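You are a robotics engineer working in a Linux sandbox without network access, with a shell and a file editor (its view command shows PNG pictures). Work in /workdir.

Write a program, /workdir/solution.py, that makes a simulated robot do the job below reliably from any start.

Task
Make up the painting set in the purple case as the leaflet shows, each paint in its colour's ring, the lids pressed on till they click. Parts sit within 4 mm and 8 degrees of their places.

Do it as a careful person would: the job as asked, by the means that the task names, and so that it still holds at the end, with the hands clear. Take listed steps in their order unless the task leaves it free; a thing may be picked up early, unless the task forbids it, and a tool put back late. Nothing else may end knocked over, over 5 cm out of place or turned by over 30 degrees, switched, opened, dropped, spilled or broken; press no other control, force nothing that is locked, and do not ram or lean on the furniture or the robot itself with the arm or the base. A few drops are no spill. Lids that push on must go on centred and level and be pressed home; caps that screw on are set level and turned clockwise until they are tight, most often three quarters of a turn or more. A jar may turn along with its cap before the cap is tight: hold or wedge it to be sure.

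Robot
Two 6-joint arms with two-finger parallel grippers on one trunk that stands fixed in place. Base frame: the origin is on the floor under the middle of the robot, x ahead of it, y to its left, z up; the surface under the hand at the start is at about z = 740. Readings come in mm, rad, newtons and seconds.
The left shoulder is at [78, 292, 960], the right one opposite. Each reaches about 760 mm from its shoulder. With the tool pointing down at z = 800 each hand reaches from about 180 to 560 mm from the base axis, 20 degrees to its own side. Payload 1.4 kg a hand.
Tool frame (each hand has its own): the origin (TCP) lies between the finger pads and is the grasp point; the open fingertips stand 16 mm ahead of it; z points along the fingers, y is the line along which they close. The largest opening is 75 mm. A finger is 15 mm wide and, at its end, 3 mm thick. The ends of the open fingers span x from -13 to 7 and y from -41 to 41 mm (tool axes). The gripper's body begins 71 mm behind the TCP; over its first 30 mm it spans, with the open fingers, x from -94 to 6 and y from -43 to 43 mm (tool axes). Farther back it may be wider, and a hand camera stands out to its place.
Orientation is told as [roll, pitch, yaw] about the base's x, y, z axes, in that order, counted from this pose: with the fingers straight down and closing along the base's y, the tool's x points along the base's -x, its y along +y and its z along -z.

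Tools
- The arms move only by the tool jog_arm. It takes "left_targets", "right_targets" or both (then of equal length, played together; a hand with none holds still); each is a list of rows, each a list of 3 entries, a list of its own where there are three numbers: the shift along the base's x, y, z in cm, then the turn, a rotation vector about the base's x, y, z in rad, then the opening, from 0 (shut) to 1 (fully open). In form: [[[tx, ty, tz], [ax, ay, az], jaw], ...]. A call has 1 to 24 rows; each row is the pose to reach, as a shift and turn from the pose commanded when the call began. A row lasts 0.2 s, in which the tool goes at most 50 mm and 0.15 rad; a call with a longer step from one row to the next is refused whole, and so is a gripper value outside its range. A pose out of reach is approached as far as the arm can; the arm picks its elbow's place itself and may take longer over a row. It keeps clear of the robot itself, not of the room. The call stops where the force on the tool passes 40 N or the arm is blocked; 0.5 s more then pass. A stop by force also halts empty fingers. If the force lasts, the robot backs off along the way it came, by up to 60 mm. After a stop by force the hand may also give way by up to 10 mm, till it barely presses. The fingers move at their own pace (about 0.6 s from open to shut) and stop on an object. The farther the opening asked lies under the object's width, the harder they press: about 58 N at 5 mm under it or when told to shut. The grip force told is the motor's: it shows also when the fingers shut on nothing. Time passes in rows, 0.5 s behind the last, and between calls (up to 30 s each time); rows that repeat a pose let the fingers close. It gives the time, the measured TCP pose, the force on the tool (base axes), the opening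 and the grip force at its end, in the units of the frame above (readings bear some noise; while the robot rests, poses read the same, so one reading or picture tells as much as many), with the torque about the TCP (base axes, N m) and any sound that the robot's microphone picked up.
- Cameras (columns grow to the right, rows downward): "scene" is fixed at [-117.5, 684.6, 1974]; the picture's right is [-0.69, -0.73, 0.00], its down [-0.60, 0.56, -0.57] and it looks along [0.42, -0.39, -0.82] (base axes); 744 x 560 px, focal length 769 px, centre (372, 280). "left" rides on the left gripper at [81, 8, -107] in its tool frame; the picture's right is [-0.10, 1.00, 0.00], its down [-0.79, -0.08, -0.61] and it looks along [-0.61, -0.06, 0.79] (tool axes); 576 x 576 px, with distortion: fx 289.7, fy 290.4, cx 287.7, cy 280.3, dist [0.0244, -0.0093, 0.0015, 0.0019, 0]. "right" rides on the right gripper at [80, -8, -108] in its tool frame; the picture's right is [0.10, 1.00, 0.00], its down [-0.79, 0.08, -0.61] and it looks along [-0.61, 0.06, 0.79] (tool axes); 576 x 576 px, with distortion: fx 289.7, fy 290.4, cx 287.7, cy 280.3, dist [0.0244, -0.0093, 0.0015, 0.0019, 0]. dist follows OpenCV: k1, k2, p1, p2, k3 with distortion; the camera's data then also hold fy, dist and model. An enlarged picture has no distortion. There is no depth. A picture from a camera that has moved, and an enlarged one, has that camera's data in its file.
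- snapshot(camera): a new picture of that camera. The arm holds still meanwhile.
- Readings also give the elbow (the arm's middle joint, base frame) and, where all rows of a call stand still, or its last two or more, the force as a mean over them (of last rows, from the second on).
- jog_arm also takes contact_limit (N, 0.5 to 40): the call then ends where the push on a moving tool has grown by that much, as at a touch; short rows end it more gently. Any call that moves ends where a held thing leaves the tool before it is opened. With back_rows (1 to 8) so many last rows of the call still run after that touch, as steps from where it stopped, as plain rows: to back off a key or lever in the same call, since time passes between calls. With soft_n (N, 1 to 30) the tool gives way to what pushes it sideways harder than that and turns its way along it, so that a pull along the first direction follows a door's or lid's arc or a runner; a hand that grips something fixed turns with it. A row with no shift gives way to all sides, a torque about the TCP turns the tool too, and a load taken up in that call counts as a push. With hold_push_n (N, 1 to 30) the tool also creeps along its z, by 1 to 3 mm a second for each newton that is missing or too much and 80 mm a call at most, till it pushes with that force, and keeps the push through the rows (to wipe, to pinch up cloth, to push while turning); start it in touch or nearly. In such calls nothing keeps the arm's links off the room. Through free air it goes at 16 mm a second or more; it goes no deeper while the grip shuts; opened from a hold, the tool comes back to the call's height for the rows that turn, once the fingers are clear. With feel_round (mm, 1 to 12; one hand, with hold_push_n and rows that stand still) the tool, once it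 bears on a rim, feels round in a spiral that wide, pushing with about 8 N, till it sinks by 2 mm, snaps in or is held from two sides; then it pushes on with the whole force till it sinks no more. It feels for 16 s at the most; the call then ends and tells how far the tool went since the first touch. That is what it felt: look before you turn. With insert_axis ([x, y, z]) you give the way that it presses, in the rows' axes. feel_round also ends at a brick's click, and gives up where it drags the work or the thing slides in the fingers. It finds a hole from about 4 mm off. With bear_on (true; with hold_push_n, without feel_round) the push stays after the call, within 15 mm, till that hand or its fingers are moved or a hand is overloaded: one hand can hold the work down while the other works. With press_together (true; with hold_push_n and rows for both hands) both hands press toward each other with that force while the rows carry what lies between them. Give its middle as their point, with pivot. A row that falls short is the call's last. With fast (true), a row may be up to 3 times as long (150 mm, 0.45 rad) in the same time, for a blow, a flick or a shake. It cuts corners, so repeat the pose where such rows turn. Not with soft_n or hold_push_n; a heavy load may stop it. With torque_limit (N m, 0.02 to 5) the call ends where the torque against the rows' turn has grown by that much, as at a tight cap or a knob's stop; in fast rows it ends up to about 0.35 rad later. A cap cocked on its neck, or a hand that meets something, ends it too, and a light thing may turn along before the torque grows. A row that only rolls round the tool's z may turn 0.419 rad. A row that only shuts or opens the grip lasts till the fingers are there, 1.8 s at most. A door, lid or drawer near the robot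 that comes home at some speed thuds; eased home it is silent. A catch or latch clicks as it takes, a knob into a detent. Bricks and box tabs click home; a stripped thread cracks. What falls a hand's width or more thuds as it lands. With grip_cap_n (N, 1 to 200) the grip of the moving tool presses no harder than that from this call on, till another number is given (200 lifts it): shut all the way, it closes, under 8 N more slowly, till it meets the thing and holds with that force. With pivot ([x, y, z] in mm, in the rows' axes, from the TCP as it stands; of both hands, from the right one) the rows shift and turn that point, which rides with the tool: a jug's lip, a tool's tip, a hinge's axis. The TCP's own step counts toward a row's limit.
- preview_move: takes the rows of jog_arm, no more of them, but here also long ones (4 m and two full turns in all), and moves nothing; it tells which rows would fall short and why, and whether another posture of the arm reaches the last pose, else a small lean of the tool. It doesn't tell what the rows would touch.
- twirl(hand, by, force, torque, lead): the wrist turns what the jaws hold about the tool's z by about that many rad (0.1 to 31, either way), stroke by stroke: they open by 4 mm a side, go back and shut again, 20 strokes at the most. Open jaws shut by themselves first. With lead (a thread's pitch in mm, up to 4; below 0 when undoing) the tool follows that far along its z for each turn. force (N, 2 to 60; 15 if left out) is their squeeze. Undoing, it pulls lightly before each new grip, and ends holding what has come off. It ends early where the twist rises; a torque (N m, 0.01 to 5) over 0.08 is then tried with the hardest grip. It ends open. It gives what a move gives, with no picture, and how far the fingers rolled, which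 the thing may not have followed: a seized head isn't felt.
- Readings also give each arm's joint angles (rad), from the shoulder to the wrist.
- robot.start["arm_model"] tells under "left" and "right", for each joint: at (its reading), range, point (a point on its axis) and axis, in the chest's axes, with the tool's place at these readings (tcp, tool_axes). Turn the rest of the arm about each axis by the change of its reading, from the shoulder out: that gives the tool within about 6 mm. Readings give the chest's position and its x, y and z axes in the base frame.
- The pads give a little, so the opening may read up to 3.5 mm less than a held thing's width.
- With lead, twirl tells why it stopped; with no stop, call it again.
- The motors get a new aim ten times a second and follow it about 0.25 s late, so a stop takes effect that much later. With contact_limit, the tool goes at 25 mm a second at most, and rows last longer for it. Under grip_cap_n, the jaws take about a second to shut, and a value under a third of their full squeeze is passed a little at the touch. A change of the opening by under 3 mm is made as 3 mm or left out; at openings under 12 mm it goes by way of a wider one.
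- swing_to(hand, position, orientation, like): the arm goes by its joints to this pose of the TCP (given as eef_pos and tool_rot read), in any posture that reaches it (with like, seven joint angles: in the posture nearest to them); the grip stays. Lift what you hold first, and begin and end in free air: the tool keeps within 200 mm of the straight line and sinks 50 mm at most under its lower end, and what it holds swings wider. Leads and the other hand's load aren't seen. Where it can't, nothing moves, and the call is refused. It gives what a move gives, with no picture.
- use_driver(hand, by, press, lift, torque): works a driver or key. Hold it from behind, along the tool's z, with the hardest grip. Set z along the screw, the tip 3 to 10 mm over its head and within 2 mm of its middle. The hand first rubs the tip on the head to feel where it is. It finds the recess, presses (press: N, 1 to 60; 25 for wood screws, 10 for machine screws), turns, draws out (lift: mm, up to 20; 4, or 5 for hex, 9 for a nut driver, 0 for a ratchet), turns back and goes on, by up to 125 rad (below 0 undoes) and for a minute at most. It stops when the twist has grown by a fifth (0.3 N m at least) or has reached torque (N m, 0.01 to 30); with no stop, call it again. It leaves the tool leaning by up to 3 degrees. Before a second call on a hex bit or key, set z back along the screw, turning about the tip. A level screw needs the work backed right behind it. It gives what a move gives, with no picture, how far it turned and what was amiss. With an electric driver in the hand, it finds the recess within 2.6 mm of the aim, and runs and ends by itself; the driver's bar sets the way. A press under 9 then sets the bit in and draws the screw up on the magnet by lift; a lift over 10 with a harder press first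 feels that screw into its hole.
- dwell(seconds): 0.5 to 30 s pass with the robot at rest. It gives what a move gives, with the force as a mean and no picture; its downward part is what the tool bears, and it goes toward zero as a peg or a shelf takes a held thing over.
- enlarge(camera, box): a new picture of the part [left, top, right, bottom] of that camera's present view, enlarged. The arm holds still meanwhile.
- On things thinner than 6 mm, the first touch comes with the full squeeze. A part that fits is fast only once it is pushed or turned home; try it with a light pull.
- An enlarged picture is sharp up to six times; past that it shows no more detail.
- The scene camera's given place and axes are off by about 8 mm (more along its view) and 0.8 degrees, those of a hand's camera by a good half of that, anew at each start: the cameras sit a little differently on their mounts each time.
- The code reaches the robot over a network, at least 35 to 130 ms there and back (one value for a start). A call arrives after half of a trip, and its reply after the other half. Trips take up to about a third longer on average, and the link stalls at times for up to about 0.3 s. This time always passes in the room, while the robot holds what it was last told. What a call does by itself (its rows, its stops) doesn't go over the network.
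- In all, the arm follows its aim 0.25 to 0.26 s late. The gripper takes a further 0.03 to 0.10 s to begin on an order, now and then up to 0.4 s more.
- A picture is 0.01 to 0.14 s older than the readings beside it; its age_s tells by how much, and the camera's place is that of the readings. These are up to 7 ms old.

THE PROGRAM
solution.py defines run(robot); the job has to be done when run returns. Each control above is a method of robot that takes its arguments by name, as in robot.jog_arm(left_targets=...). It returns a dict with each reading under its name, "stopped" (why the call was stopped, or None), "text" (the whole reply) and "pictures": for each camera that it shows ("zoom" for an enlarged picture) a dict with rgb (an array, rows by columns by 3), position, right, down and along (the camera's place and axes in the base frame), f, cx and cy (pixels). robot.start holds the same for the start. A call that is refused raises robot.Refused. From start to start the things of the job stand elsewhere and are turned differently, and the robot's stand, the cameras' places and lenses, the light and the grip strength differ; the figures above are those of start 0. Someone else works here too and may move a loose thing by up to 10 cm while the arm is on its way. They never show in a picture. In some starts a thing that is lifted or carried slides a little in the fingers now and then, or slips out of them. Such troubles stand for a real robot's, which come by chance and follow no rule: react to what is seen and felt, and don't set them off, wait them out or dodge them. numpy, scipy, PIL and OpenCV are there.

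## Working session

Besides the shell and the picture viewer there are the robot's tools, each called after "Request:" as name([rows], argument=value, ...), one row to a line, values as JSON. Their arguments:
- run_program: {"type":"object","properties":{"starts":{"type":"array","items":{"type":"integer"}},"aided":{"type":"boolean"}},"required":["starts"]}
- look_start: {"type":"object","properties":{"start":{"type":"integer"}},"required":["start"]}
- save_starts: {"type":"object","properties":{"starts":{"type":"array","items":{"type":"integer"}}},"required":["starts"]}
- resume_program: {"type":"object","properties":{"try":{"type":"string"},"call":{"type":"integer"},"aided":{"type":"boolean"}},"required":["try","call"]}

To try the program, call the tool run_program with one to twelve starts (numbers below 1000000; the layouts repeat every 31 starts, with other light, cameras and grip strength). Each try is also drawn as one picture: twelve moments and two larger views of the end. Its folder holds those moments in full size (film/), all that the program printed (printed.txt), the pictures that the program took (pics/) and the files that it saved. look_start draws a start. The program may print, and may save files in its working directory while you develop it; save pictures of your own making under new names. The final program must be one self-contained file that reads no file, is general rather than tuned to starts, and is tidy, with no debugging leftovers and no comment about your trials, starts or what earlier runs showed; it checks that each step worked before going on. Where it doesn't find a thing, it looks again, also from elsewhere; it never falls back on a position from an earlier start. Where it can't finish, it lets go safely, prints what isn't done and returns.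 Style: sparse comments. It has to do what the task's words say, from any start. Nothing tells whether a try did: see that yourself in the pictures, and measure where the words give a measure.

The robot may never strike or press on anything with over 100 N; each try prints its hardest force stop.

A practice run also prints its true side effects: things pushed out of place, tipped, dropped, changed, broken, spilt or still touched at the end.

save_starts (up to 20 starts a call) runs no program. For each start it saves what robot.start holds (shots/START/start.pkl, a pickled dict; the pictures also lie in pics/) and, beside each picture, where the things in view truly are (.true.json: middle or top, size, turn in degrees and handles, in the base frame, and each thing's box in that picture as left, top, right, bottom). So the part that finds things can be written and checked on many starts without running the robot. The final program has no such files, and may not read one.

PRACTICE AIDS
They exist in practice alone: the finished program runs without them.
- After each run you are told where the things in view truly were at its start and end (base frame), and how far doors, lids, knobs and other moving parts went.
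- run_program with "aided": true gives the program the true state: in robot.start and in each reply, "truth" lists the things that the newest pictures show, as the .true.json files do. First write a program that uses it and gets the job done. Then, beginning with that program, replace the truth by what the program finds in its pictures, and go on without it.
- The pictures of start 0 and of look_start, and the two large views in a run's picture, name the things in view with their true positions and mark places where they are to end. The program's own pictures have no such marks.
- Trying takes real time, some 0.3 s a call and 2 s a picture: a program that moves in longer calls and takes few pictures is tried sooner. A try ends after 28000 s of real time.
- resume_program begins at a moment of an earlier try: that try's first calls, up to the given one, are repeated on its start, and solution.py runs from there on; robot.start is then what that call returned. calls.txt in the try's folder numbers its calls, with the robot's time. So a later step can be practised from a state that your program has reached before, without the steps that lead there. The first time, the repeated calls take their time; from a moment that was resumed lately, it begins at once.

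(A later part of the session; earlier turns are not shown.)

```bash
cd /workdir && cat src/55_world.py src/57_plan.py
```

```text
COUNTS = {"lid": len(PAINTS), "brush": len(SLOTS)}
LID_ON, BRUSH_REST = FLOOR + 20.5, 12.0


def home(model, place):
    """Where a part ends, in the case's frame."""
    return flat(*{**FIGURES, **PAINTS, **SLOTS}[place], 0, LID_ON if model.name == "lid" else FLOOR)


class Part:
    """`pose` is None while it is not known where the part lies; `near` is where it was last."""

    def __init__(self, model):
        self.model, self.pose, self.place, self.near = model, None, None, None
        self.setbacks, self.tried = 0, []

    def lose(self):
        if self.pose is not None:
            self.near, self.pose, self.place = self.xy, None, None

    @property
    def xy(self):
        return self.pose[:2, 3]


def level(T):
    return flat(*T[:2, 3], yaw_of(T), T[2, 3])


def rectangle(x0, x1, y0, y1):
    return np.array([[x0, y0, 0], [x1, y0, 0], [x1, y1, 0], [x0, y1, 0]], float)


def disc(radius):
    n = int(radius)
    return (norm(vec(*np.mgrid[-n:n + 1, -n:n + 1])) <= radius).astype(np.uint8)


class World:
    """The table as seen so far: its bare places, the leaflet, the brushes' rest and the parts."""
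    LOW, HIGH, CELL = np.array([0.0, -800.0]), np.array([1100.0, 900.0]), 2.0

    def __init__(self, cal):
        self.cal, self.rests, self.leaflet = cal, [], None
        self.kit = [Part(model) for name, model in MODELS.items() for _ in range(COUNTS.get(name, 1))]
        self.grid = vec(*np.meshgrid(*[np.arange(a, b, self.CELL) for a, b in zip(self.LOW, self.HIGH)]))
        self.seen, self.green, self.pale, self.dark = np.zeros((4,) + self.grid.shape[:2], bool)
        self.mat = np.zeros(self.grid.shape[:2], np.float32)

    @property
    def parts(self):
        return [p for p in self.kit if p.pose is not None]

    def cell(self, P):
        return (P[..., :2] - self.LOW) / self.CELL

    def on_case(self, P, margin=0.0):
        case = self.cal.case()
        return (abs((P[..., :2] - case[:2, 3]) @ case[:2, :2]) < [160 + margin, 104 + margin]).all(-1)

    def behind_leaflet(self, P):
        if self.leaflet is None:
            return np.full(P.shape[:-1], -1.0)
        Q = (P[..., :2] - self.leaflet[:2, 3]) @ self.leaflet[:2, :2]
        return np.where(abs(Q[..., 1]) < 225, Q[..., 0], -1.0)

    def chart(self, view, cam):
        logs, shown, P = view.plan_view(cam, TABLE, self.LOW, self.HIGH, self.CELL)
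        shown &= norm(P[..., :2] - cam[:2, 3]) < 2.2 * (cam[2, 3] - TABLE)
        light, plain = logs.mean(-1) - view.light, abs(greenness(logs) - 0.02) < 0.065
        self.seen |= shown
        self.green |= shown & table_green(logs)
        self.pale |= shown & plain & (light > -0.7)
        self.dark |= shown & plain & (light < -0.8)
        dark = cv2.morphologyEx((self.dark & ~self.green).astype(np.float32), cv2.MORPH_OPEN, disc(5))
        self.mat = 3 * cv2.morphologyEx(dark, cv2.MORPH_CLOSE, disc(20))

    def unseen(self, xy):
        """How many cells round a spot have not shown in any picture."""
        return (~self.seen & (norm(self.grid - xy) < 150)).sum()

    def find_leaflet(self):
        """Its foot is the long border between the table and paper behind the case."""
        side = (self.pale & ~self.green).astype(np.float32)[::2, ::2] - self.green[::2, ::2]
        P = self.grid[::2, ::2]
        d = P - self.cal.case()[:2, 3]
        allowed = (d[..., 0] > 120) & (d[..., 0] < 420) & (abs(d[..., 1]) < 160)
        best = 0.45
        for yaw in np.arange(-14, 15, 2) * DEG:
            Q = vec(*np.meshgrid(np.arange(-80, 81, 4), np.arange(-216, 217, 4))) @ rz(yaw)[:2, :2]
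            template = (np.sign(Q[..., 0]) * (abs(Q) < [18, 205]).all(-1)).astype(np.float32)
            score = cv2.filter2D(side, -1, template / abs(template).sum()) * allowed
            if score.max() > best:
                best, self.leaflet = score.max(), flat(*P.reshape(-1, 2)[score.argmax()], yaw)

    def grounds(self, model, xy):
        """The heights at which the foot of a part may lie here, the likeliest first."""
        if self.on_case(xy):
            under = [(p.model, self.pose_of(p)) for p in self.parts if p.place]
            return [TABLE + FOAM] + [T[2, 3] + m.height for m, T in under if norm(T[:2, 3] - xy) < 22]
        z = TABLE + float(sample(self.mat, self.cell(xy)[None, None])[0, 0])
        return [TABLE + BRUSH_REST, z] if model.name == "brush" else [z]

    def ground(self, model, T):
        return min(self.grounds(model, T[:2, 3]), key=lambda z: abs(z - T[2, 3]))

    def heights(self, without=None):
        """How high things stand over the table, cell by cell."""
        H = np.maximum(self.mat, (3.5 * self.behind_leaflet(self.grid)).clip(0, 320).astype(np.float32))

        def draw(T, P, height):
            cv2.fillPoly(H, [np.round(self.cell(apply(T, P)) * 8).astype(np.int32)], float(height), shift=3)

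        for T in self.rests:
            draw(T, rectangle(-22, 22, -45, 51), 5)
            draw(T, rectangle(-22, 22, -40, -26), 14)
            draw(T, rectangle(-22, 22, 28, 42), 14)
        case = self.cal.case()
        draw(case, rectangle(-160, 160, -104, 104), RIM)
        draw(case, rectangle(-153, 153, -97, 97), FOAM)
        for slot in SLOTS:
            draw(case, lifted(CASE.holes[slot], 0), FLOOR)
        for part in sorted(self.parts, key=lambda p: self.pose_of(p)[2, 3] + p.model.height):
            if part is not without:
                T = self.pose_of(part)
                draw(T, lifted(part.model.rim, 0), T[2, 3] - TABLE + part.model.height + 1)
        return H

    def pose_of(self, part):
        return self.cal.case() @ home(part.model, part.place) if part.place else part.pose

    def clearance(self, H, P):
        """The least height of each set of points over the map H."""
        i = self.cell(P).round().astype(int)
        under = H[i[..., 1].clip(0, H.shape[0] - 1), i[..., 0].clip(0, H.shape[1] - 1)]
        return (P[..., 2] - TABLE - under).min(-1)

    def bare_spots(self, H, radius):
        bare = cv2.morphologyEx(self.green.astype(np.uint8), cv2.MORPH_CLOSE, disc(16)) & (H == 0)
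        room = cv2.distanceTransform(bare.astype(np.uint8), cv2.DIST_L2, 5)[::5, ::5] * self.CELL
        P = self.grid[::5, ::5]
        room[(P[..., 0] > 660) | (abs(P[..., 1]) > 600)] = 0
        spots = []
        while room.max() > radius:
            spots.append(P.reshape(-1, 2)[np.minimum(room, radius + 35).argmax()])
            room[norm(P - spots[-1]) < 45] = 0
        return np.reshape(spots, (-1, 2))

    def loose(self, name=None):
        return [p for p in self.parts if not p.place and name in (None, p.model.name)]

    def lost(self, name=None):
        return [p for p in self.kit if p.pose is None and name in (None, p.model.name)]

    def places(self, name):
        """The places that are ready for such a part."""
        taken = [p.place for p in self.kit if p.model.name == name]
        pots = [p.place for p in self.kit if p.place and p.model.name in PAINTS]
        return [p for p in {"brush": SLOTS, "lid": pots}.get(name, [name]) if p not in taken]

    def absorb(self, fit):
        """Takes a sighting as the known part nearest to it, or as one that was missing."""
        T, name = level(fit.pose), fit.model.name
        here = [p for p in self.loose() if norm(p.xy - T[:2, 3]) < (30 if p.model is fit.model else 20)]
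        same = [p for p in here if p.model is fit.model] + self.lost(name)
        if name not in COUNTS and fit.share > 0.7:
            same += self.loose(name)
        if not same:
            return None
        for part in here:
            part.lose()
        same[0].pose = T
        return same[0]


HEADINGS = np.arange(36) * 10 * DEG
TILTS = np.array([0, 10, 19, 27, 34, 40, 45, 49, 52, 55, 58, 60, -14, -26, -36]) * DEG
PAD = resample(np.array([[5.7, 16.3], [-6.5, 16.3], [-46, -27.5], [5.7, -27.5]]), 0.5)
STOPOVER = 9.0
RELEASE = 8.0


def pad_span(tilt, height):
    """From the TCP: the pad's lowest level, and how far back and ahead it reaches within `height` above that."""
    Q = np.insert(PAD, 1, 0, axis=1) @ attitude(0, tilt).T
    low = Q[:, 2].min()
    x = Q[Q[:, 2] <= low + height, 0]
    return low, x.min(), x.max()


def pinch(P, N, back, ahead):
    """For pads from x = back to ahead closing along y: the middle, the width and how askew the contacts push."""
    inside = (P[:, 0] > back) & (P[:, 0] < ahead)
    if inside.sum() < 8:
        return 0.0, 0.0, np.pi
    P, N = P[inside], N[inside]
    touch = [s * P[:, 1] > (s * P[:, 1]).max() - 0.35 for s in (1, -1)]
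    width, (a, b) = np.ptp(P[:, 1]), [P[t, 0] for t in touch]
    skew = np.arctan2(max(a.min() - b.max(), b.min() - a.max(), 0), width)
    slope = max(np.arcsin(max(N[t, 0].min(), -N[t, 0].max(), 0)) for t in touch)
    return (P[:, 1].max() + P[:, 1].min()) / 2, width, max(skew, 0.7 * slope)


class Grasps:
    """The ways to hold a part, as arrays; `pose` is the tool in the part's frame.

    Those not marked `firm` hold a pot high and by its near side, only to bring it within reach."""

    def __init__(self, model):
        rows = list(self.of_brush() if model.name == "brush" else self.of_upright(model))
        self.pose, self.heading, self.tilt, self.width, self.opening, self.cost, self.firm = map(np.array, zip(*rows))
        if model.name == "brush":
            self.twins = pose((0, 0, 5)) @ pose(R=ry(np.arange(-6, 7) * 12 * DEG)) @ pose((0, 0, -5))
        else:
            n = model.symmetry or len(HEADINGS)
            self.twins = flat(0, 0, np.arange(n) * 2 * np.pi / n, 0)

    @staticmethod
    def of_brush():
        for i in (9, 27):
            for j, tilt in enumerate(TILTS[:8]):
                low, back, ahead = pad_span(tilt, 4)
                for lean in np.arange(-4, 5) * 12 * DEG:
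                    G = pose((0, 0, 5), rz(HEADINGS[i]) @ rx(lean)) @ pose((-(back + ahead) / 2, 0, -3.5 - low),
                                                                          attitude(0, tilt))
                    yield G, i, j, 10.0, 24.0, (lean / 0.5) ** 2, True

    @staticmethod
    def of_upright(model):
        rim, pot = resample(model.rim, 0.5), model.name in PAINTS
        foot = 3.0 if model.name == "lid" else 12.0 if pot else 7.0
        kinds = [(True, foot, (0, 3, -3, 6, -6) if model.symmetry else (0,))]
        kinds += [(False, 21.0, (shift,)) for shift in (0, -4, -7, -10, -12) if pot]
        for (j, tilt), (firm, foot, shifts) in itertools.product(enumerate(TILTS), kinds):
            if not firm and tilt < 50 * DEG:
                continue
            low, back, ahead = pad_span(tilt, min(model.height - 1.5 - foot, 9))
            _, far_back, far_ahead = pad_span(tilt, model.height + 2 - foot)
            half = min((ahead - back) / 2, 11)
            middle = back + half
            for i, heading in enumerate(HEADINGS):
                P, N = rim @ rz(heading)[:2, :2], outward(rim) @ rz(heading)[:2, :2]
                options = []
                for shift in shifts:
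                    pinches = [pinch(P, N, shift + e - half, shift + e + half) for e in (0, -1.5, 1.5)]
                    askew = np.mean([p[2] for p in pinches])
                    options.append(((askew / (13 * DEG)) ** 2 + (shift / 6) ** 2, shift, *pinches[0][:2]))
                cost, shift, y, width = min(options)
                x = shift - middle
                swept = P[(P[:, 0] > x + far_back - 3) & (P[:, 0] < x + far_ahead + 3), 1]
                if cost < 4 or not firm:
                    yield (pose(R=rz(heading)) @ pose((x, y, foot - low), attitude(0, tilt)), i, j, width,
                           min(2 * abs(swept - y).max() + 14, 75), (cost if firm else 4 + 2 * cost) + 2 * (tilt < 0), firm)


class Move:
    """One pick and place: `grasp` is the tool in the part's frame; `goal` is a pose in the case or on the table."""

    def __init__(self, hand, grasps, i, goal, place, cost):
        self.hand, self.index, self.goal, self.place, self.cost = hand, i, goal, place, cost
        self.grasp, self.width, self.opening = grasps.pose[i], grasps.width[i], grasps.opening[i]
        self.firm, self.pull = grasps.firm[i], None


class Drag:
    """Shut fingertips on a flat part's top, at `grasp` in its frame, draw it along by `pull`."""

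    def __init__(self, hand, grasp, pull, cost):
        self.hand, self.grasp, self.pull, self.cost = hand, grasp, pull, cost
        self.index, self.opening, self.place = None, 0.0, None


class Planner:
    def __init__(self, world):
        self.world, self.cal = world, world.cal
        self.grasps = {}

    def points(self, hand, T, opening, margin=0.0):
        P, side = hand_points(self.cal.mount(hand))
        spread = (np.asarray(opening)[..., None] * side / 2)[..., None] * T[..., None, :3, 1]
        return apply(T, P) + spread - margin * (side == 0)[:, None] * UP

    def maps(self, part):
        H = self.world.heights(part)
        return H, cv2.dilate(H, disc(1.5)), cv2.dilate(H, disc(4))

    def strain(self, hand, T, opening, maps, margin=2.0):
        """The cost of standing at tool poses: infinite out of reach or in collision.

        All but the fingers keep `margin` mm over things."""
        shape, T = T.shape[:-2], T.reshape(-1, 4, 4)
        opening, cost = np.broadcast_to(opening, shape).ravel(), np.full(len(T), np.inf)
        q, spare = inverse(hand, inv(self.cal.base(hand)) @ T)
        i = np.flatnonzero((spare > 0.5) & (q > LOW - 0.15).all(1) & (q < HIGH + 0.15).all(1))
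        q, spare[i] = self.cal.joints(hand, T[i])
        both = np.array([q, self.cal.joints(hand, raised(T[i], 50))[0]])
        room = np.delete(np.minimum(both - LOW, HIGH - both), 2, axis=2).min((0, 2), initial=9)
        ok = (room > 0.03) & (spare[i] > 0.5) & (q[:, 2] < 2.6) & (crowding(forward(hand, q)) == 0)
        i, room = i[ok], room[ok]
        for k in range(0, len(i), 2000):
            some = i[k:k + 2000]
            P = self.points(hand, T[some], opening[some], margin)
            tight, wide = [self.world.clearance(H, P) for H in maps[1:]]
            cost[some] = np.where(tight < 0, np.inf, 2.0 * (wide < 0) + (2 - tight).clip(0))
        tilt = np.arccos((-T[i, 2, 2]).clip(-1, 1))
        cost[i] += (tilt / 0.75) ** 4 + 4 * (1 - room / 0.25).clip(0) ** 2 + 6 * (1 - spare[i] / 20).clip(0) ** 3
        return cost.reshape(shape)

    def plan(self, part, places, busy=None, before=None):
        """The first move of the cheapest way into one of the places, by way of the table where need be."""
        model, case, maps = part.model, self.cal.case(), self.maps(part)
        if model.name not in self.grasps:
            self.grasps[model.name] = Grasps(model)
        g = self.grasps[model.name]
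        goals = np.concatenate([home(model, place) @ g.twins for place in places])
        around = [H + min(part.pose[2, 3] - self.world.ground(model, part.pose), 0) for H in maps]
        take, leave, target = {}, {}, {}
        for hand in SIDE:
            T = part.pose @ g.pose
            take[hand] = self.strain(hand, T, g.opening, around) + g.cost + 1.0 * (hand != busy)
            for R in part.tried:
                take[hand] += 3 * np.exp(10 * ((T[:, :3, :3] * R).sum((1, 2)) - 3))
            if before:
                take[hand] += 8 * ((np.arange(len(T)) != before.index) | (hand != before.hand))
            kinds = np.flatnonzero(g.firm & ((g.heading == 0) | bool(model.symmetry)))
            T = raised(case @ goals, short_of_home(model))[:, None] @ g.pose[kinds]
            cost = 2 * self.strain(hand, T, g.width[kinds] + (2 if model.name == "brush" else RELEASE), maps, 4)
            cost += len(part.tried) * (TILTS[g.tilt[kinds]] / 0.5) ** 2
            leave[hand], target[hand] = np.full(len(g.pose), np.inf), np.zeros((len(g.pose), 2), int)
            if model.symmetry:
                leave[hand][kinds], target[hand][kinds, 0] = cost.min(0), cost.argmin(0)
            else:
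                for n, k in enumerate(kinds):
                    alike = g.firm & (g.tilt == g.tilt[k])
                    leave[hand][alike], target[hand][alike, 0] = cost[:, n].min(), cost[:, n].argmin()
                    target[hand][alike, 1] = g.heading[alike]
        moves = []
        for hand in SIDE:
            i = (take[hand] + leave[hand]).argmin()
            k, back = target[hand][i]
            moves.append(Move(hand, g, i, goals[k] @ flat(0, 0, -HEADINGS[back], 0), places[k // len(g.twins)],
                              take[hand][i] + leave[hand][i]))
        if min(m.cost for m in moves) > STOPOVER:
            moves += self.by_table(model, g, maps, take, leave)
        best = min(moves, key=lambda m: m.cost)
        if not np.isfinite(best.cost) and model.name not in (*PAINTS, "brush"):
            best = min((self.drag(hand, part, g, around) for hand in SIDE), key=lambda m: m.cost)
        return best if np.isfinite(best.cost) else None

    def by_table(self, model, g, maps, take, leave):
        spots = self.world.bare_spots(maps[0], model.radius + 12)
        if not len(spots):
            return []
        turned = (np.arange(len(HEADINGS))[:, None] + g.heading) % len(HEADINGS)
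        costs = {}
        for hand in SIDE:
            table = np.full((len(spots), len(HEADINGS), len(TILTS), 2), np.inf, np.float32)
            for j, firm in set(zip(g.tilt, g.firm)):
                alike = np.flatnonzero((g.tilt == j) & (g.firm == firm))
                i = alike[g.cost[alike].argmin()]
                T = flat(spots[:, :1], spots[:, 1:], HEADINGS - HEADINGS[g.heading[i]]) @ g.pose[i]
                table[:, :, j, int(firm)] = self.strain(hand, T, g.opening[alike].max(), maps)
            costs[hand] = table[:, turned, g.tilt, g.firm.astype(int)]
        to_go = dict(leave)
        for _ in range(3):
            onward = np.min([(costs[h] + to_go[h] + g.cost).min(2) for h in SIDE], 0) + STOPOVER
            via = {h: (costs[h] + onward[..., None]).reshape(-1, len(g.pose)) for h in SIDE}
            to_go = {h: np.minimum(leave[h], via[h].min(0)) for h in SIDE}
        moves = []
        for hand in SIDE:
            total = take[hand] + via[hand].min(0)
            i = total.argmin()
            spot, k = divmod(via[hand][:, i].argmin(), len(HEADINGS))
            moves.append(Move(hand, g, i, flat(*spots[spot], HEADINGS[k]), None, total[i]))
        return moves

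    def drag(self, hand, part, g, maps):
        """The best way to draw a flat part over the table to where it can be taken."""
        inward = unit((root(hand) - part.pose[:3, 3]) * [1, 1, 0])
        azimuth = np.arctan2(-inward[1], -inward[0])
        slants = np.array([0, 30, 45, 52, 57, 60, 63]) * DEG
        R = np.concatenate([attitude(azimuth, slants)] + [attitude(azimuth + s * np.pi / 2, 0, -s * slants) for s in (1, -1)])
        tips = R @ np.array([[x, y, 16.3] for x in (5.7, -6.5) for y in (-2.7, 2.7)]).T
        touch = np.c_[R[:, :2, 2] * 16.3, tips[:, 2].min(1)]
        T = pose(apply(part.pose, UP * part.model.height) + 3 * inward - touch, R)
        best = Drag(hand, None, None, np.inf)
        for angle, length in itertools.product(np.arange(-5, 7) * 30 * DEG, (30, 50, 75, 110)):
            pull = length * rz(angle) @ inward
            path = pose(np.linspace(0, 1, 8)[:, None] * pull)
            if self.world.clearance(maps[0], apply(path @ raised(part.pose, 3.5), lifted(part.model.rim * 1.2, 0))).min() < 0:
                continue
            onward = min((self.strain(h, path[-1] @ part.pose @ g.pose, g.opening, maps) + g.cost).min() for h in SIDE)
            cost = self.strain(hand, path[:, None] @ T, 0.0, maps).max(0) + min(onward, 30 - pull @ inward / 10) + length / 40
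            if cost.min() < best.cost:
                best = Drag(hand, inv(part.pose) @ T[cost.argmin()], pull, cost.min())
        return best


def short_of_home(model):
    """How far above its end a part is let go, so that the fingers stay off the case."""
    return 3.0 if model.name in FIGURES or model.name == "brush" else 0.0
```

```bash
cd /workdir && cat src/60_sight.py
```

```text
def body_points(model):
    return np.r_[lifted(model.rim[::2], 0), lifted(model.rim[::2], model.height)]


def in_frame(T, mm, deg):
    """A prior whose spreads are given along the axes of T."""
    M = np.kron(np.eye(2), T[:3, :3])
    return M @ stiffness(mm, deg) @ M.T


class Sight:
    """Keeps the calibration and the world up to date from pictures."""

    def __init__(self, rig, world):
        self.rig, self.cal, self.world = rig, rig.cal, world

    def mask(self, view, cam, bodies):
        """Hides (model, pose) pairs in a copy of the view."""
        view = copy.copy(view)
        view.hidden = view.hidden.copy()
        for model, T in bodies:
            P = apply(T, body_points(model))
            depth = (P - cam[:3, 3]) @ cam[:3, 2]
            if depth.min() > 10:
                view.hide(view.project(cam, P), 1.0 * view.f / depth.mean())
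        return view

    def before(self, view, cam, part, T):
        """Hides what stands between the camera and a part at T."""
        view = copy.copy(view)
        view.hidden = view.hidden.copy()
        limit = (T[:3, 3] - cam[:3, 3]) @ cam[:3, 2] - 15
        top = vec(*np.mgrid[-160:160:33j, -104:104:21j], RIM).reshape(-1, 3)
        for P in [apply(self.cal.case(), top)] + [apply(S, body_points(model)) for model, S in self.bodies(part)]:
            depth = (P - cam[:3, 3]) @ cam[:3, 2]
            P = P[(depth > 10) & (depth < limit)]
            if len(P) > 2 and P[:, 2].max() > T[2, 3]:
                view.hide(view.project(cam, P), 8)
        return view

    def bodies(self, without=None):
        return [(p.model, self.world.pose_of(p)) for p in self.world.parts if p is not without]

    def case_corners(self, margin=25):
        return apply(self.cal.case(), [[x * (160 + margin), y * (104 + margin), FOAM] for x in (-1, 1) for y in (-1, 1)])

    def case(self, view, bodies=(), rough=False):
        """The case's pose as it shows in this view, or None."""
        filled = [p.place for p in self.world.parts if p.place]
        cam = self.cal.camera(view)
        view = self.mask(view, cam, bodies)
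        eye = inv(self.cal.case()) @ cam
        if rough:
            eye = align_case_roughly(view, eye, stiffness(20, 4))
        eye, information, good, share = align_case(view, eye, stiffness(10, 3), filled)
        if good < 60 or share < 0.4:
            note("no case", view.name, good, share)  # dev
            return None
        noise = stiffness(0.05, 0.01) if view.name == "scene" else stiffness(0.5, 0.15)
        surprise = self.cal.learn(view.name, lambda x: inv(self.cal.case(x)) @ self.cal.camera(view, x), eye,
                                  information, noise)
        cam = self.cal.camera(view)
        eye = align_case(view, inv(self.cal.case()) @ cam, stiffness(1.0, 0.25), filled, (4, 3), eye)[0]
        note("case", view.name, good, share, surprise)  # dev
        return cam @ inv(eye)

    def fingers(self, view):
        mount, information = align_fingers(view, self.cal.mount(view.name), (12, 8, 4, 3))
        if information is None:
            return False
        self.cal.learn(view.name, lambda x: self.cal.mount(view.name, x), mount, information, stiffness(0.4, 0.15))
        return True

    def fit_at(self, view, xy, choices, span):
        """The best fit round a spot, at any height that the part may lie at there, or None."""
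        model, cam = choices[0][0], self.cal.camera(view)
        prior = FAR_OFF if view.name == "scene" else ASKEW if self.world.on_case(xy, 20) or model.name == "brush" else LYING
        best = None
        for z in self.world.grounds(model, xy):
            fit = best_fit(view, cam, np.r_[xy, z], choices, span, prior)
            if fit and (best is None or fit.share > best.share + 0.1):
                best = fit
        return best

    def scan(self, view, low, high):
        """Takes in the parts that show on the table between two corners."""
        world = self.world

        def skip(P):
            return world.on_case(P, 6) or world.behind_leaflet(P) > 0

        for fit in detect(view, self.cal.camera(view), low, high, skip, self.fit_at):
            if not skip(fit.pose[:3, 3]):
                world.absorb(fit)
        note("scan", view.name, "lost", [p.model.name for p in world.lost()])  # dev

    def seek(self, view, part, xy):
        """Looks for one part all round a spot, also on the case and among other things."""
        world, model = self.world, part.model
        for place in world.places(model.name) * (model.name != "lid"):
            if self.seated(view, model, place, 0.65):
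                part.pose, part.place = self.cal.case() @ home(model, place), place
                return
        known = [T[:2, 3] for m, T in self.bodies() if m is model or m.name not in PAINTS]
        spots = [xy + d for d in itertools.product(np.arange(-150, 151, 50), repeat=2)]
        fits = [self.fit_at(view, spot, turns_of(model), 30) for spot in spots if world.behind_leaflet(spot) < 0]
        fits = [f for f in fits if f and f.model is model and all(norm(f.pose[:2, 3] - k) > 12 for k in known)]
        note("seek", model.name, [(f.pose[:3, 3].round().tolist(), round(f.share, 2)) for f in fits])  # dev
        if fits:
            part.pose = level(max(fits, key=lambda f: f.share).pose)

    def lying(self, view, part, span=22):
        """The part's pose where it is thought to lie, or None."""
        model, cam = part.model, self.cal.camera(view)
        choices = [(model, yaw_of(part.pose) + a * DEG) for a in ((0, -9, 9) if model.symmetry else (0,))]
        free = self.fit_at(view, part.xy, choices, span)
        if free is None:
            return None
        T = flat(*free.pose[:2, 3], yaw_of(free.pose), self.world.ground(model, free.pose))
        fit = Fit(view.about(cam, T[:3, 3], 70), cam, model, T, stiffness([15, 15, 1.5], [0.5, 0.5, 15]), (1.5, 1, 1),
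                  free.pose)
        fit = (fit if fit.share > free.share - 0.2 else free).sharpen(view, cam)
        note("lying", model.name, between(part.pose, fit.pose)[:3], fit.pose[2, 3], fit.share, free.share, fit.shown)  # dev
        show(view, cam, fit)  # dev
        return fit.pose if fit.share > 0.5 else None

    def confirm(self, view, model, T, prior):
        """The pose of a part that is expected at T, or None."""
        cam = self.cal.camera(view)
        fits = [Fit(view, cam, model, T, prior, reaches).sharpen(view, cam) for reaches in ((1,), (3, 2, 1.5, 1))]
        fit = max(fits, key=lambda f: f.crisp + 0.15 * f.share)
        note("confirm", model.name, between(T, fit.pose)[:3], between(T, fit.pose)[3:] / DEG, fit.share, fit.crisp, fit.shown)  # dev
        show(view, cam, fit)  # dev
        return fit.pose if fit.share + fit.crisp > 0.9 else None

    def in_jaws(self, view, part):
        """The pose of the part between the open fingers, or None."""
        view = self.before(view, self.cal.camera(view), part, part.pose)
        T = self.confirm(view, part.model, part.pose, stiffness([2.5, 2.5, 1], [1, 1, 2]))
        return self.lying(view, part, 12) if T is None else T

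    def under_lid(self, view, T, lid):
        """The pose of a lid at T, moved to where its pot shows; `lid` is where the held lid is."""
        pot = raised(T, FLOOR - LID_ON)
        colour = min(PAINTS, key=lambda c: norm(apply(self.cal.case(), [*PAINTS[c], 0])[:2] - T[:2, 3]))
        view = self.mask(view, self.cal.camera(view), [(MODELS["lid"], lid)])
        seen = self.confirm(view, Sunk(MODELS[colour], FOAM - FLOOR + 1), pot, stiffness([1.2, 1.2, 0.7], 0.3))
        return T if seen is None else pose((seen - pot)[:3, 3]) @ T

    def in_hand(self, view, part, held):
        """The part's pose in the tool's frame, looked for about `held`, or None."""
        model, cam = part.model, self.cal.camera(view)
        tool = cam @ inv(self.cal.mount(view.name))
        guess = tool @ held
        view = self.before(view, cam, part, guess)
        near, straight, wide = [in_frame(tool, *s) for s in (([2, 1, 2], [1, 2.5, 2]), ([8, 1, 8], [0.3, 0.3, 1]),
                                                             ([10, 1.5, 10], [3, 15, 8]))]
        fits = [Fit(view, cam, model, guess, prior, reaches).sharpen(view, cam, near)
                for prior, reaches in ((near, (1,)), (straight, (2.5, 1.5, 1)), (near, (2.5, 1.5, 1, 1)))]
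        slid = []
        for x, z, pitch in itertools.product((0, -5, 5), (0, -5, 5, 10), (0, -12, 12)):
            start = nudged(guess, np.r_[tool[:3, :3] @ [x, 0, z], tool[:3, 1] * pitch * DEG])
            slid += [Fit(view, cam, model, start, prior, (4, 2.5, 1.5, 1)) for prior in (wide, straight)[:1 + (x == 0)]]
        for fit in sorted(slid, key=lambda f: -f.share):
            if len(fits) < 8 and all(norm(between(f.pose, fit.pose) * [1, 1, 1, 25, 25, 25]) > 1.2 for f in fits):
                fits.append(fit.sharpen(view, cam, wide))

        def merit(fit):
            x = between(guess, fit.pose)
            return fit.crisp + 0.15 * fit.share - 0.03 * np.log1p(x @ near @ x)

        best = max(fits, key=merit)
        note("in hand", between(guess, best.pose)[:3], between(guess, best.pose)[3:] / DEG, best.share, best.crisp, fits.index(best))  # dev
        show(view, cam, best)  # dev
        return inv(tool) @ best.pose if best.share + best.crisp > 0.8 else None

    def seated(self, view, model, place, share=0.4):
        """Whether such a part shows in this place."""
        cam, T = self.cal.camera(view), self.cal.case() @ home(model, place)
        shown = model if model.name in COUNTS else Sunk(model, FOAM - FLOOR + 1)
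        fit = Fit(view, cam, shown, T, stiffness([1.5, 1.5, 0.7], 2), (2.5, 1.5, 1))
        off = between(T, fit.pose)
        note("seated", model.name, off[:3], off[3:] / DEG, fit.share, fit.shown)  # dev
        show(view, cam, fit)  # dev
        return fit.share > share and norm(off[:3]) < 3.5
```

```bash
cd /workdir && cat src/70_job.py
```

```text
STEPS = (list(FIGURES), ["brush"], list(PAINTS), ["lid"])
GRIP = 25.0
HOVER, POISE = 45.0, 12.0
# How a part is edged in: tipped by so many degrees, so many mm short of the wall, then pushed to it with so many N.
EDGING = {"brush": (3.0, 2.5, 0.8), "lid": (7.0, -2.0, -0.8), "other": (8.0, 2.5, 1.0)}
# Row by row: mm below the mouth, and the shares of the tip, the shortfall and the push.
STROKE = np.array([[1.5, 1, 1, 0], [2, 1, 0.4, 0.5], [2.5, 1, 0, 1], [2.5, 1, 0, 1], [4, 0.9, 0, 1], [6, 0.7, 0, 0.9],
                   [8, 0.45, 0, 0.8], [9, 0.2, 0, 0.6], [10, 0.05, 0, 0.3], [10, 0, 0, 0]])


def ready(hand):
    return pose((320, 300 * SIDE[hand], 930), attitude(0, 10 * DEG))


def mouth(model):
    """How far above its end a part meets its place."""
    return 9.5 if model.name == "lid" else FOAM - FLOOR


def tipped(T, u, shift, degrees):
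    """T shifted along the level direction u, with its edge on that side tipped down."""
    return nudged(T, np.r_[shift * u, degrees * DEG * np.cross(UP, u)])


def succeeds(label, action, *arguments):
    try:
        action(*arguments)
    except Setback as setback:
        print(f"{label}: {setback}")
        note("SETBACK", label, str(setback)[:30])  # dev
        return False
    return True


class Job:
    """One arm works at a time; `held` is the pose in its tool frame of what it holds."""

    def __init__(self, robot):
        self.rig = Rig(robot)
        self.cal = self.rig.cal
        self.world = World(self.cal)
        self.sight = Sight(self.rig, self.world)
        self.planner = Planner(self.world)
        self.hand, self.held, self.first_case = None, None, None

    # Getting about

    def use(self, hand):
        """Brings this arm out over the table, or none, and the other out of its way."""
        if self.hand not in (None, hand):
            self.travel(ready(self.hand))
            self.rig.go(self.hand, PARKED)
            self.hand = None
        if hand != self.hand:
            self.hand = hand
            self.rig.go(hand, self.cal.joints(hand, ready(hand))[0])

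    def stations(self, T, part=None, jaw=0.0):
        """The way up, across and down to a tool pose, no higher than needed."""
        hand, here = self.hand, self.rig.tool(self.hand)
        P = self.planner.points(hand, np.eye(4), max(self.rig.opening(hand), jaw))
        if part:
            P = np.r_[P, apply(self.held, body_points(part.model))]
        H = cv2.dilate(self.world.heights(part), disc(6))
        for detour, z in itertools.product((False, True), np.arange(TABLE + 20, TABLE + 200, 7.0)):
            tops = [raised(S, max(z - S[2, 3], 0)) for S in (here, T)]
            if detour:
                tops.insert(1, sweep(hand, *tops, 3)[1])
                tops[1][0, 3] = 380
            way = np.concatenate([sweep(hand, A, B, 40) for A, B in zip(tops, tops[1:])])
            if self.world.clearance(H, apply(self.cal.tool(hand, self.rig.joints(hand, way)), P)).min() > 14:
                break
        return tops[int(tops[0][2, 3] < here[2, 3] + 1):] + [T] * int(tops[-1][2, 3] > T[2, 3] + 1)

    def travel(self, T, rest=0):
        self.rig.move(self.hand, *self.stations(T, jaw=75), jaw=75, rest=rest)

    def rise(self, height, jaw=None):
        rig, hand = self.rig, self.hand
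        rig.play(hand, np.r_[[rig.sent(hand)] * 2, rig.route(hand, [raised(rig.tool(hand), height)], 15)], jaw)

    # Looking

    def close_up(self, model, T, margin=1.5):
        return self.rig.look_at(self.hand, apply(T, body_points(model) * [margin, margin, 1]))

    def vantage(self, hand, xy, distance, heading, tilt):
        """A tool pose within reach from which a spot shows clear of the fingers, or None."""
        target, mount = np.r_[xy, TABLE], self.cal.mount(hand)
        d, H = target - root(hand), self.world.heights()
        for f, lean, more in itertools.product((1, 0.7, 0.4), (0, 12, -12, 24), (0, 40)):
            R = attitude(np.arctan2(d[1], d[0]) + heading * f * DEG, (tilt + lean) * DEG)
            T = pose(target - R @ apply(mount, (distance + more) * unit(np.array([0, -0.42, 1]))), R)
            q, spare = self.cal.joints(hand, T)
            free = T[2, 3] > TABLE + 110 and self.world.clearance(H, self.planner.points(hand, T, 75.0)) > 40
            if free and spare > 12 and (abs(q - (LOW + HIGH) / 2) < (HIGH - LOW) / 2 - 0.03).all():
                return T
        return None

    def overlook(self, xy, heading=0):
        """A picture of a spot from a hand above it, or None."""
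        for hand in sorted(SIDE, key=lambda h: norm(root(h)[:2] - xy) - 200 * (h == self.hand)):
            T = self.vantage(hand, xy, 300, heading, 15)
            if T is not None:
                self.use(hand)
                self.travel(T, rest=4)
                return self.rig.look(hand)
        return None

    def spot_case(self, view):
        """Looks for the case anywhere in a view."""
        T = view and find_case(view, self.cal.camera(view))
        if T is None:
            return False
        self.cal.x[40:], self.first_case = (T[0, 3], T[1, 3], yaw_of(T)), T
        self.cal.loosen_case(40)
        closer = self.rig.look_at(view.name, self.sight.case_corners())
        return self.sight.case(closer, self.sight.bodies(), rough=True) is not None

    def locate_case(self):
        self.use(None)
        if not (self.spot_case(self.rig.look("scene")) or
                any(self.spot_case(self.overlook(np.array([420.0, y]))) for y in (0, 200, -200))):
            raise Setback("the case was not found")

    def calibrate(self, hand):
        self.use(hand)
        fingers = 0
        for heading, tilt, distance in ((0, 20, 360), (70, 10, 300), (35, 45, 330), (-35, 45, 330), (-70, 10, 300)):
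            T = self.vantage(hand, self.cal.case()[:2, 3], distance, heading, tilt)
            if T is not None:
                self.rig.move(hand, T, rest=4)
                view = self.rig.look(hand)
                if self.sight.case(view, rough=True) is None:
                    self.spot_case(view)
                fingers += fingers < 2 and self.sight.fingers(view)

    def survey(self):
        """Looks over the table with the scene camera, tile by tile."""
        self.use(None)
        world, size = self.world, np.array([240.0, 440.0])
        lows = [np.array([x, y]) for x in 130 + size[0] * np.arange(3) for y in -610 + size[1] * np.arange(3)]
        views = [self.rig.look_at("scene", rectangle(-55, size[0] + 55, -55, size[1] + 55) + [*low, TABLE]) for low in lows]
        for view in views + [self.rig.look("scene")] * (world.leaflet is None):
            world.chart(view, self.cal.camera(view))
        if world.leaflet is None:
            world.find_leaflet()
        for view, low in zip(views, lows):
            self.sight.scan(view, low - 70, low + size + 70)

    def look_for(self, part, xy, heading=0):
        view = self.overlook(xy, heading)
        if view:
            self.world.chart(view, self.cal.camera(view))
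            self.sight.scan(view, xy - 230, xy + 230)
            if part.pose is None:
                self.sight.seek(view, part, xy)
        return part.pose is not None

    def search(self, part):
        """Looks where the part was last, then from afar, then on the case and all over the table."""
        if part.near is not None:
            if self.look_for(part, part.near) or self.look_for(part, part.near, 45):
                return
            self.survey()
        spots = [np.array([x, y], float) for x in (280, 470, 660) for y in (480, 200, -100, -400)]
        spots.sort(key=lambda xy: -self.world.unseen(xy) if part.near is None else norm(xy - part.near))
        if part.pose is None and not any(self.look_for(part, xy) for xy in spots + [self.cal.case()[:2, 3]]):
            part.setbacks += 2
            raise Setback("it was not found")

    def in_place(self, parts):
        """Those of the parts that show in their places, from one side or another."""
        seen = []
        for heading in (0, 50, -50):
            view = len(seen) < len(parts) and self.overlook(self.cal.case()[:2, 3], heading)
            if view and (self.sight.case(view, self.sight.bodies()) is not None or self.spot_case(view)):
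                seen += [p for p in parts if p not in seen and self.sight.seated(view, p.model, p.place)]
        return seen

    # Taking

    def plan(self, part, before=None):
        move = self.planner.plan(part, self.world.places(part.model.name), self.hand, before)
        if move is None:
            raise Setback("there is no way to take it")
        note("PLAN", part.model.name, part.xy, move.hand, np.arccos(-move.grasp[2, 2]) / DEG, move.place, move.cost)  # dev
        return move

    def approach(self, part):
        """Brings the open hand over the part and sights it there till it is seen at rest; gives the move to make."""
        move = self.plan(part)
        for _ in range(5):
            self.use(move.hand)
            first, hover, jaw = part.xy, raised(part.pose @ move.grasp, HOVER), max(move.opening, 50)
            self.rig.arrive(move.hand, *self.stations(hover, jaw=jaw), jaw=jaw)
            for margin in (3.0, 2.0, 2.0):
                last, T = part.pose, self.sight.lying(self.close_up(part.model, part.pose, margin), part)
                if T is None:
                    raise Setback("it is not where it was")
                part.pose = level(T)
                if margin < 3 and norm(between(last, part.pose)[:2]) < 2.5:
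                    break
            else:
                continue
            move = self.plan(part, move if norm(part.xy - first) < 20 else None)
            off = between(hover, raised(part.pose @ move.grasp, HOVER))
            if move.hand == self.hand and norm(off[:3]) < 12 and norm(off[3:]) < 6 * DEG:
                return move
        raise Setback("it does not lie still")

    def pick(self, part, move):
        rig, hand, top, rows = self.rig, self.hand, HOVER, np.zeros((0, 6))
        for _ in range(3):
            T = part.pose @ move.grasp
            rig.play(hand, np.r_[rows, rig.descent(hand, T, top)], move.opening)
            seen = self.sight.in_jaws(self.close_up(part.model, part.pose), part)
            part.pose, tool = part.pose if seen is None else level(seen), rig.tool(hand)
            off = between(tool, part.pose @ move.grasp)
            across = off[:3] @ tool[:3, 1]
            note("around", off[:3], across, off[3:] / DEG, "miss", between(tool, T)[:3], rig.miss[:3])  # dev
            amiss = norm((off[:3] - across * tool[:3, 1]) * [1, 1, 1.3])
            if amiss < (2.6 if move.firm else 1.7) and abs(across) < 4 and norm(off[3:]) < 7 * DEG:
                break
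            rig.miss[:3] += 0.8 * between(tool, T)[:3].clip(-6, 6)
            top, rows = 30, rig.route(hand, [raised(tool, 30)], 15)
        rig.grip(hand, GRIP if move.firm else GRIP / 2)
        note("gripped", rig.opening(hand), move.width, rig.state[hand + "_gripper_force"])  # dev
        if not -5 < rig.opening(hand) - move.width < 4:
            raise Setback("the fingers missed it")
        self.held = inv(rig.tool(hand)) @ part.pose
        self.held[1, 3] = inv(move.grasp)[1, 3]
        self.sight_hold(part)

    def sight_hold(self, part):
        """Takes note of how the part sits in the fingers; gives the picture, or None where it does not show."""
        view = self.close_up(part.model, self.rig.tool(self.hand) @ self.held)
        held = self.sight.in_hand(view, part, self.held)
        if held is None:
            return None
        self.held = held
        return view

    def drag(self, part, move):
        rig, hand = self.rig, self.hand
        T = part.pose @ move.grasp
        share = np.r_[0, 0, 0, (1 - np.cos(np.linspace(0, np.pi, int(norm(move.pull) / 9) + 2))) / 2]
        q = rig.joints(hand, pose(rig.miss[:3] + share[:, None] * move.pull) @ T)
        q = q + [rig.push(hand, row, np.zeros(3), -2.5 * UP + 1.5 * unit(move.pull) * (s > 0)) for row, s in zip(q, share)]
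        rig.play(hand, rig.descent(hand, T, HOVER), 0)
        note("drag touch", between(T, rig.tool(hand))[:3])  # dev
        rig.play(hand, q)
        note("drag end", between(T, rig.tool(hand))[:3], move.pull)  # dev
        part.pose = pose((rig.tool(hand) - T)[:3, 3] * [1, 1, 0]) @ part.pose
        self.rise(40)

    # Placing

    def carry(self, part, T):
        self.rig.arrive(self.hand, *self.stations(T @ inv(self.held), part), step=35)

    def release(self):
        self.held = None
        self.rise(40, self.rig.opening(self.hand) + RELEASE)

    def set_down(self, part, goal):
        rig, hand = self.rig, self.hand
        self.carry(part, raised(goal, 20))
        self.sight_hold(part)
        rig.play(hand, rig.descent(hand, raised(goal, -3) @ inv(self.held), 23))
        part.pose = flat(*(rig.tool(hand) @ self.held)[:2, 3], yaw_of(goal), goal[2, 3])
        self.release()

    def low_side(self, part, move, tip, attempt):
        """The level direction, square to the grip, in which the part's leading edge is to lie, and its tip."""
        top, maps = raised(self.cal.case() @ move.goal, mouth(part.model)), self.planner.maps(part)
        ahead = unit(np.cross((top @ inv(self.held))[:3, 1], UP))
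        drift = self.cal.case()[:3, 3] - self.first_case[:3, 3]
        bias = drift @ ahead / 10 + 2 * (part.model.name == "brush") * (ahead @ top[:3, 1])
        for tip in (tip, tip / 2, 0):
            T = np.array([raised(tipped(top, ahead, 0, tip * s), 2) for s in (1, -1)]) @ inv(self.held)
            costs = self.planner.strain(self.hand, T, move.width, maps, -1) + [bias, -bias]
            note("sides", costs)  # dev
            if np.isfinite(costs).any():
                return ahead * (1, -1)[costs.argsort()[attempt // 2 % 2 if costs.max() < 20 else 0]], tip
        raise Setback("its place is out of reach with this hold")

    def edge_in(self, part, move, attempt, aside):
        """One try: dips the leading edge, slides it to the wall and levels the part as it sinks.

        Aims `aside` mm along the grip. Gives where the part has got to from the mouth of its place."""
        rig, hand, model = self.rig, self.hand, part.model
        tip, short, force = EDGING.get(model.name, EDGING["other"])
        top, (u, tip) = raised(move.goal, mouth(model)), self.low_side(part, move, tip, attempt)
        for _ in range(3):
            self.carry(part, raised(tipped(self.cal.case() @ top, u, -short, tip), POISE))
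            view = self.sight_hold(part)
            if view is None:
                raise Setback("it does not show in the fingers")
            now = rig.tool(hand) @ self.held
            self.cal.loosen_case(1)
            case = self.sight.case(rig.look(hand), self.sight.bodies(part) + [(model, now)])
            if case is None:
                self.rise(80)
                if not any(self.spot_case(rig.look(name)) for name in ("scene", hand)):
                    raise Setback("the case is not where it was")
                return np.zeros(3)
            off = between(now, raised(tipped(case @ top, u, -short, tip), POISE))
            if norm(off[:3]) < 7 and norm(off[3:]) < 6 * DEG:
                break
        end = self.sight.under_lid(view, case @ move.goal, now) if model.name == "lid" else case @ move.goal
        top = raised(end, mouth(model))
        goal = pose(aside * rig.tool(hand)[:3, 1] + 1.2 * (attempt >= 3) * rz(2.4 * attempt)[:, 0]) @ top
        T = np.array([raised(tipped(goal, u, -short * s, tip * t), -depth) for depth, t, s, _ in STROKE]) @ inv(self.held)
        q = rig.joints(hand, pose(rig.miss[:3]) @ T)
        q = q + rig.push(hand, q[0], self.held[:3, 3], force * STROKE[:, 3:] * u)
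        rig.play(hand, np.r_[rig.descent(hand, T[0], POISE + STROKE[0, 0]), rig.led(q)])
        end = between(top, rig.tool(hand) @ self.held)
        note("EDGE", model.name, "off", off[:3], off[3:] / DEG, "miss", rig.miss[:3], "u", u[:2], "end", end[:3], end[3:] / DEG)  # dev
        return end[:3]

    def press(self, force):
        """Bears straight down on the held lid."""
        rig, hand = self.rig, self.hand
        bear = rig.push(hand, rig.q(hand), self.held[:3, 3], -force * UP)
        rows = rig.sent(hand) + np.array([0, 0, 0.3, 0.6, 0.85, 1, 1, 1, 0.6, 0.25, 0])[:, None] * bear
        note("PRESS", force)  # dev
        rig.play(hand, rows, 0, grip_cap_n=200)

    def insert(self, part, move):
        rig, lid, clicks = self.rig, part.model.name == "lid", self.rig.clicks
        aside = 0.0
        for attempt in range(6):
            end = self.edge_in(part, move, attempt, aside)
            sunk, aside = end[2] < -3.2, np.clip(aside - 0.6 * end @ rig.tool(self.hand)[:3, 1], -3, 3)
            for force in (22, 28, 34) if lid and sunk else ():
                if rig.clicks == clicks:
                    succeeds("lid", self.press, force)
            if rig.clicks > clicks if lid else sunk:
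                break
        else:
            raise Setback("it does not go home")
        part.pose, part.place = self.cal.case() @ move.goal, move.place
        self.release()
        view = rig.look(self.hand)
        self.cal.loosen_case(2)
        self.sight.case(view, self.sight.bodies())
        if not (self.sight.seated(view, part.model, part.place) or lid or self.in_place([part])):
            part.lose()
            raise Setback("it does not show in its place")

    # The job

    def transfer(self, part):
        """Takes the part to its place, or a stage nearer to it."""
        move = self.approach(part)
        if move.pull is not None:
            return self.drag(part, move)
        part.tried.append((part.pose @ move.grasp)[:3, :3])
        self.pick(part, move)
        if move.place:
            self.insert(part, move)
        else:
            self.set_down(part, move.goal)
        part.tried.pop()

    def recover(self, part=None):
        """Lifts the hand clear and puts back what it still holds; the part is then to be looked for."""
        rig, hand = self.rig, self.hand
        if hand:
            if self.held is not None and rig.opening(hand) < 5:
                part.pose, self.held = level(rig.tool(hand) @ self.held), None
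            self.rise(40, rig.opening(hand) + RELEASE if self.held is None else 0)
            rig.go(hand, rig.sent(hand))
        if self.held is not None:
            self.set_down(part, part.pose)
            self.locate_case()
        if part and not part.place:
            part.lose()

    def urgency(self, part):
        """Missing parts come first, then far ones, while the case is low, then those beside the arm in use."""
        if part.pose is None:
            return -(part.setbacks // 3), np.inf
        far = min(norm(part.xy - root(hand)[:2]) for hand in SIDE)
        return -(part.setbacks // 3), far * 10 if far > 640 else SIDE[self.hand or "left"] * part.xy[1]

    def work(self, part):
        if not succeeds(part.model.name, self.search if part.pose is None else self.transfer, part):
            part.setbacks += 1
            any(succeeds(part.model.name, self.recover, part) for _ in range(3))
            self.held = None

    def step(self, names):
        for _ in range(60):
            todo = [p for p in self.world.kit if p.model.name in names and not p.place and p.setbacks < 6]
            todo = [p for p in todo if self.world.places(p.model.name)]
            if todo:
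                self.work(max(todo, key=self.urgency))

    def prepare(self):
        self.recover()
        for hand in SIDE:
            self.rig.go(hand, PARKED)
        self.hand = None
        self.locate_case()
        for hand in SIDE:
            self.calibrate(hand)
        self.survey()
        for part in self.world.kit:
            if part.pose is None:
                self.work(part)
        self.world.rests = [p.pose for p in self.world.loose("brush")]

    def review(self):
        """Looks the set over; what does not show in its place is to be done again."""
        lidded = [p.place for p in self.world.parts if p.model.name == "lid"]
        parts = [p for p in self.world.parts if p.place and not (p.model.name in PAINTS and p.place in lidded)]
        amiss = set(parts) - set(self.in_place(parts))
        for part in amiss:
            if part.model.name != "lid":
                part.lose()
        if amiss:
            raise Setback("not seen in place: " + ", ".join(p.model.name for p in amiss))

    def run(self):
        if any(succeeds("start", self.prepare) for _ in range(3)):
            for _ in range(2):
                for names in STEPS:
                    self.step(names)
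                if succeeds("review", self.review):
                    break
        any(succeeds("end", self.use, None) for _ in range(3))
        undone = [p.model.name for p in self.world.kit if not p.place]
        print("Not done: " + ", ".join(undone) if undone else "The set is made up.")


def run(robot):
    Job(robot).run()
```

```bash
cd /workdir && cat dev/rp.py dev/build.py dev/head.py dev/tail.py dev/pp.py dev/nn.sh; ls; ls runs 2>/dev/null | tail -12
```

```text
"""Replay helpers."""
import sys,glob,pickle; sys.path.insert(0,'/workdir/dev')
from core import *; import core; from rec import *; from mont import mont; from common import *
np.set_printoptions(suppress=True,precision=1,linewidth=190)
def rd(r,h): return pose(r[h+'_eef_pos'],Rotation.from_euler('xyz',r[h+'_tool_rot']).as_matrix()@DOWN)
def qq(r,h): return np.delete(r[h+'_joint angles'],2)
class Run:
    def __init__(s,name):
        s.d=sorted(glob.glob('/workdir/runs/'+name+'*'))[0]; s.all=load(s.d); s.L={l['n']:l for l in s.all if 'call' in l}
        last={}
        for n in sorted(s.L):
            r=s.L[n]['r']; last.update({k:v for k,v in r.items() if k.startswith(('left','right'))}); r.update(last)
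        s.fits=[l for l in s.all if l.get('tag')=='fit']
        n=int(s.d.split('start')[-1]); import json
        j=lambda h:json.load(open(f'{s.d}/pics/000_{h}.json'))
        s.mounts={}
        for l in s.L.values():
            if l['call']=='enlarge' and l['kw']['camera'] in SIDE and l['kw']['camera'] not in s.mounts and l['kw']['box'][2]-l['kw']['box'][0]>570:
                h=l['kw']['camera']; s.mounts[h]=inv(rd(l['r'],h))@given_pose(l['r']['pictures']['zoom'])
    def cal(s,n):
        c=Calibration(s.mounts); f=min(s.fits,key=lambda f:abs(f['n']-n)); c.x=f['x'].copy(); return c
    def view(s,n,cal=None):
        l=s.L[n]; h=l['kw']['camera']; v=View(pic(l),h)
        if h in SIDE: v.q,v.opening=qq(l['r'],h),l['r'][h+'_opening']; hide_gripper(v,(cal or s.cal(n)).mount(h),1.5)
        return v
def aims(R):
    """n -> (hand, list of commanded poses of the rows)"""
    A={}; out={}
    for n in sorted(R.L):
        l=R.L[n]; kw=l['kw']; r=l['r']
        if l['call']=='swing_to':
            h=kw['hand']; A[h]=pose(kw['position'],Rotation.from_euler('xyz',kw['orientation']).as_matrix()@DOWN); out[n]=(h,[A[h]])
        elif l['call']=='jog_arm':
            h='left' if 'left_targets' in kw else 'right'
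            if h not in A: continue
            Ts=[nudged(A[h],np.r_[np.array(a)*10,b]) for a,b,c in kw[h+'_targets']]; out[n]=(h,Ts)
            A[h]=rd(r,h) if r['stopped'] else Ts[-1]
    return out
"""core.py: for offline use; solution.py: the dev build, or the final one with `final`."""
import glob,sys,re
text=''.join(open(f).read() for f in sorted(glob.glob('/workdir/src/*.py')))
head,tail=[open(f'/workdir/dev/{n}.py').read() for n in ('head','tail')]
open('/workdir/dev/core.py','w').write(head+text)
if 'final' in sys.argv:
    open('/workdir/solution.py','w').write(''.join(l for l in text.splitlines(True) if not l.rstrip().endswith('# dev')))
else:
    extra=open(sys.argv[1]).read() if len(sys.argv)>1 else ''
    open('/workdir/solution.py','w').write(head+text+'\n'+extra+'\n'+tail)
import sys as _sys; _sys.path.insert(0,'/workdir/dev')
from rec import Rec as _Rec
import numpy as _np
_np.set_printoptions(suppress=True,precision=1,linewidth=190)
_R=[None]; _IMS=[]
def note(*a):
    r=_R[0]
    a=[f"[{r.n if r else 0}]"]+[f"{x:.2f}" if isinstance(x,(float,_np.floating)) else x for x in a]
    if r:
        with open('notes.txt','a') as f: print(*a,file=f)
    if not r or a[1] in ('SETBACK','clock'): print(*a,flush=True)
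def show(v,cam,f,size=75,px=240):
    r=_R[0]
    c=v.project(cam,f.pose[:3,3]+[0,0,8]); s=v.f/((f.pose[:3,3]-cam[:3,3])@cam[:3,2])*size/px*(2 if f.model.name=='brush' else 1)
    g=np.arange(px)-px/2; im=sample(v.rgb,c+s*vec(*np.meshgrid(g,g)))
    eye=inv(f.pose)@cam
    for P,col in((f.points,(255,0,0)),(v.project(eye,f.model.edges(eye[:3,3])[0]),(0,0,255))):
        for u in P: cv2.circle(im,tuple(((((u-c)/s+px/2)*16).clip(-9999,99999)).round().astype(int)),12,col,-1,cv2.LINE_AA,4)
    cv2.putText(im,f'{r.n if r else 0} {f.model.name} {f.share:.2f} {f.shown:.2f}',(3,12),0,.45,(255,255,0))
    if r: cv2.imwrite(f'fit_{r.n:04d}.jpg',im[...,::-1]); r.note(tag='fit',name=f.model.name,pose=f.pose,cam=cam,share=f.share,case=r.job.cal.case(),x=r.job.cal.x,held=r.job.held)
    else: _IMS.append(im)
def run(robot):
    robot=_R[0]=_Rec(robot); robot.job=Job(robot)
    try: robot.job.run()
    finally: note('clock',robot.job.rig.state['clock'])
"""pp.py RUN cols height n n n : montage of the pictures of these calls"""
import sys; sys.path.insert(0,'/workdir/dev')
from rec import *; from mont import mont
import glob
d=sorted(glob.glob('/workdir/runs/'+sys.argv[1]+'*'))[0]; L={l['n']:l for l in load(d) if 'call' in l}
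ims=[]
for n in map(int,sys.argv[4:]):
    while 'zoom' not in L[n]['r']['pictures']: n-=1
    im=pic(L[n])['rgb'].copy(); cv2.putText(im,str(n),(5,25),0,.9,(255,255,0),2); ims.append(im)
mont(ims,cols=int(sys.argv[2]),h=int(sys.argv[3]) or None)
#!/bin/bash
# nn.sh RUN a b : notes between two calls
awk -F'[][]' -v a=$2 -v b=$3 '$2>=a && $2<=b' /workdir/runs/$1/notes.txt | cut -c1-${4:-200}
cache
dev
pics
runs
shots
solution.py
src
start0
021_start1
021_start2
021_start6
021_start9
022_start1
022_start10
022_start12
022_start2
022_start3
022_start4
022_start8
022_start9
```

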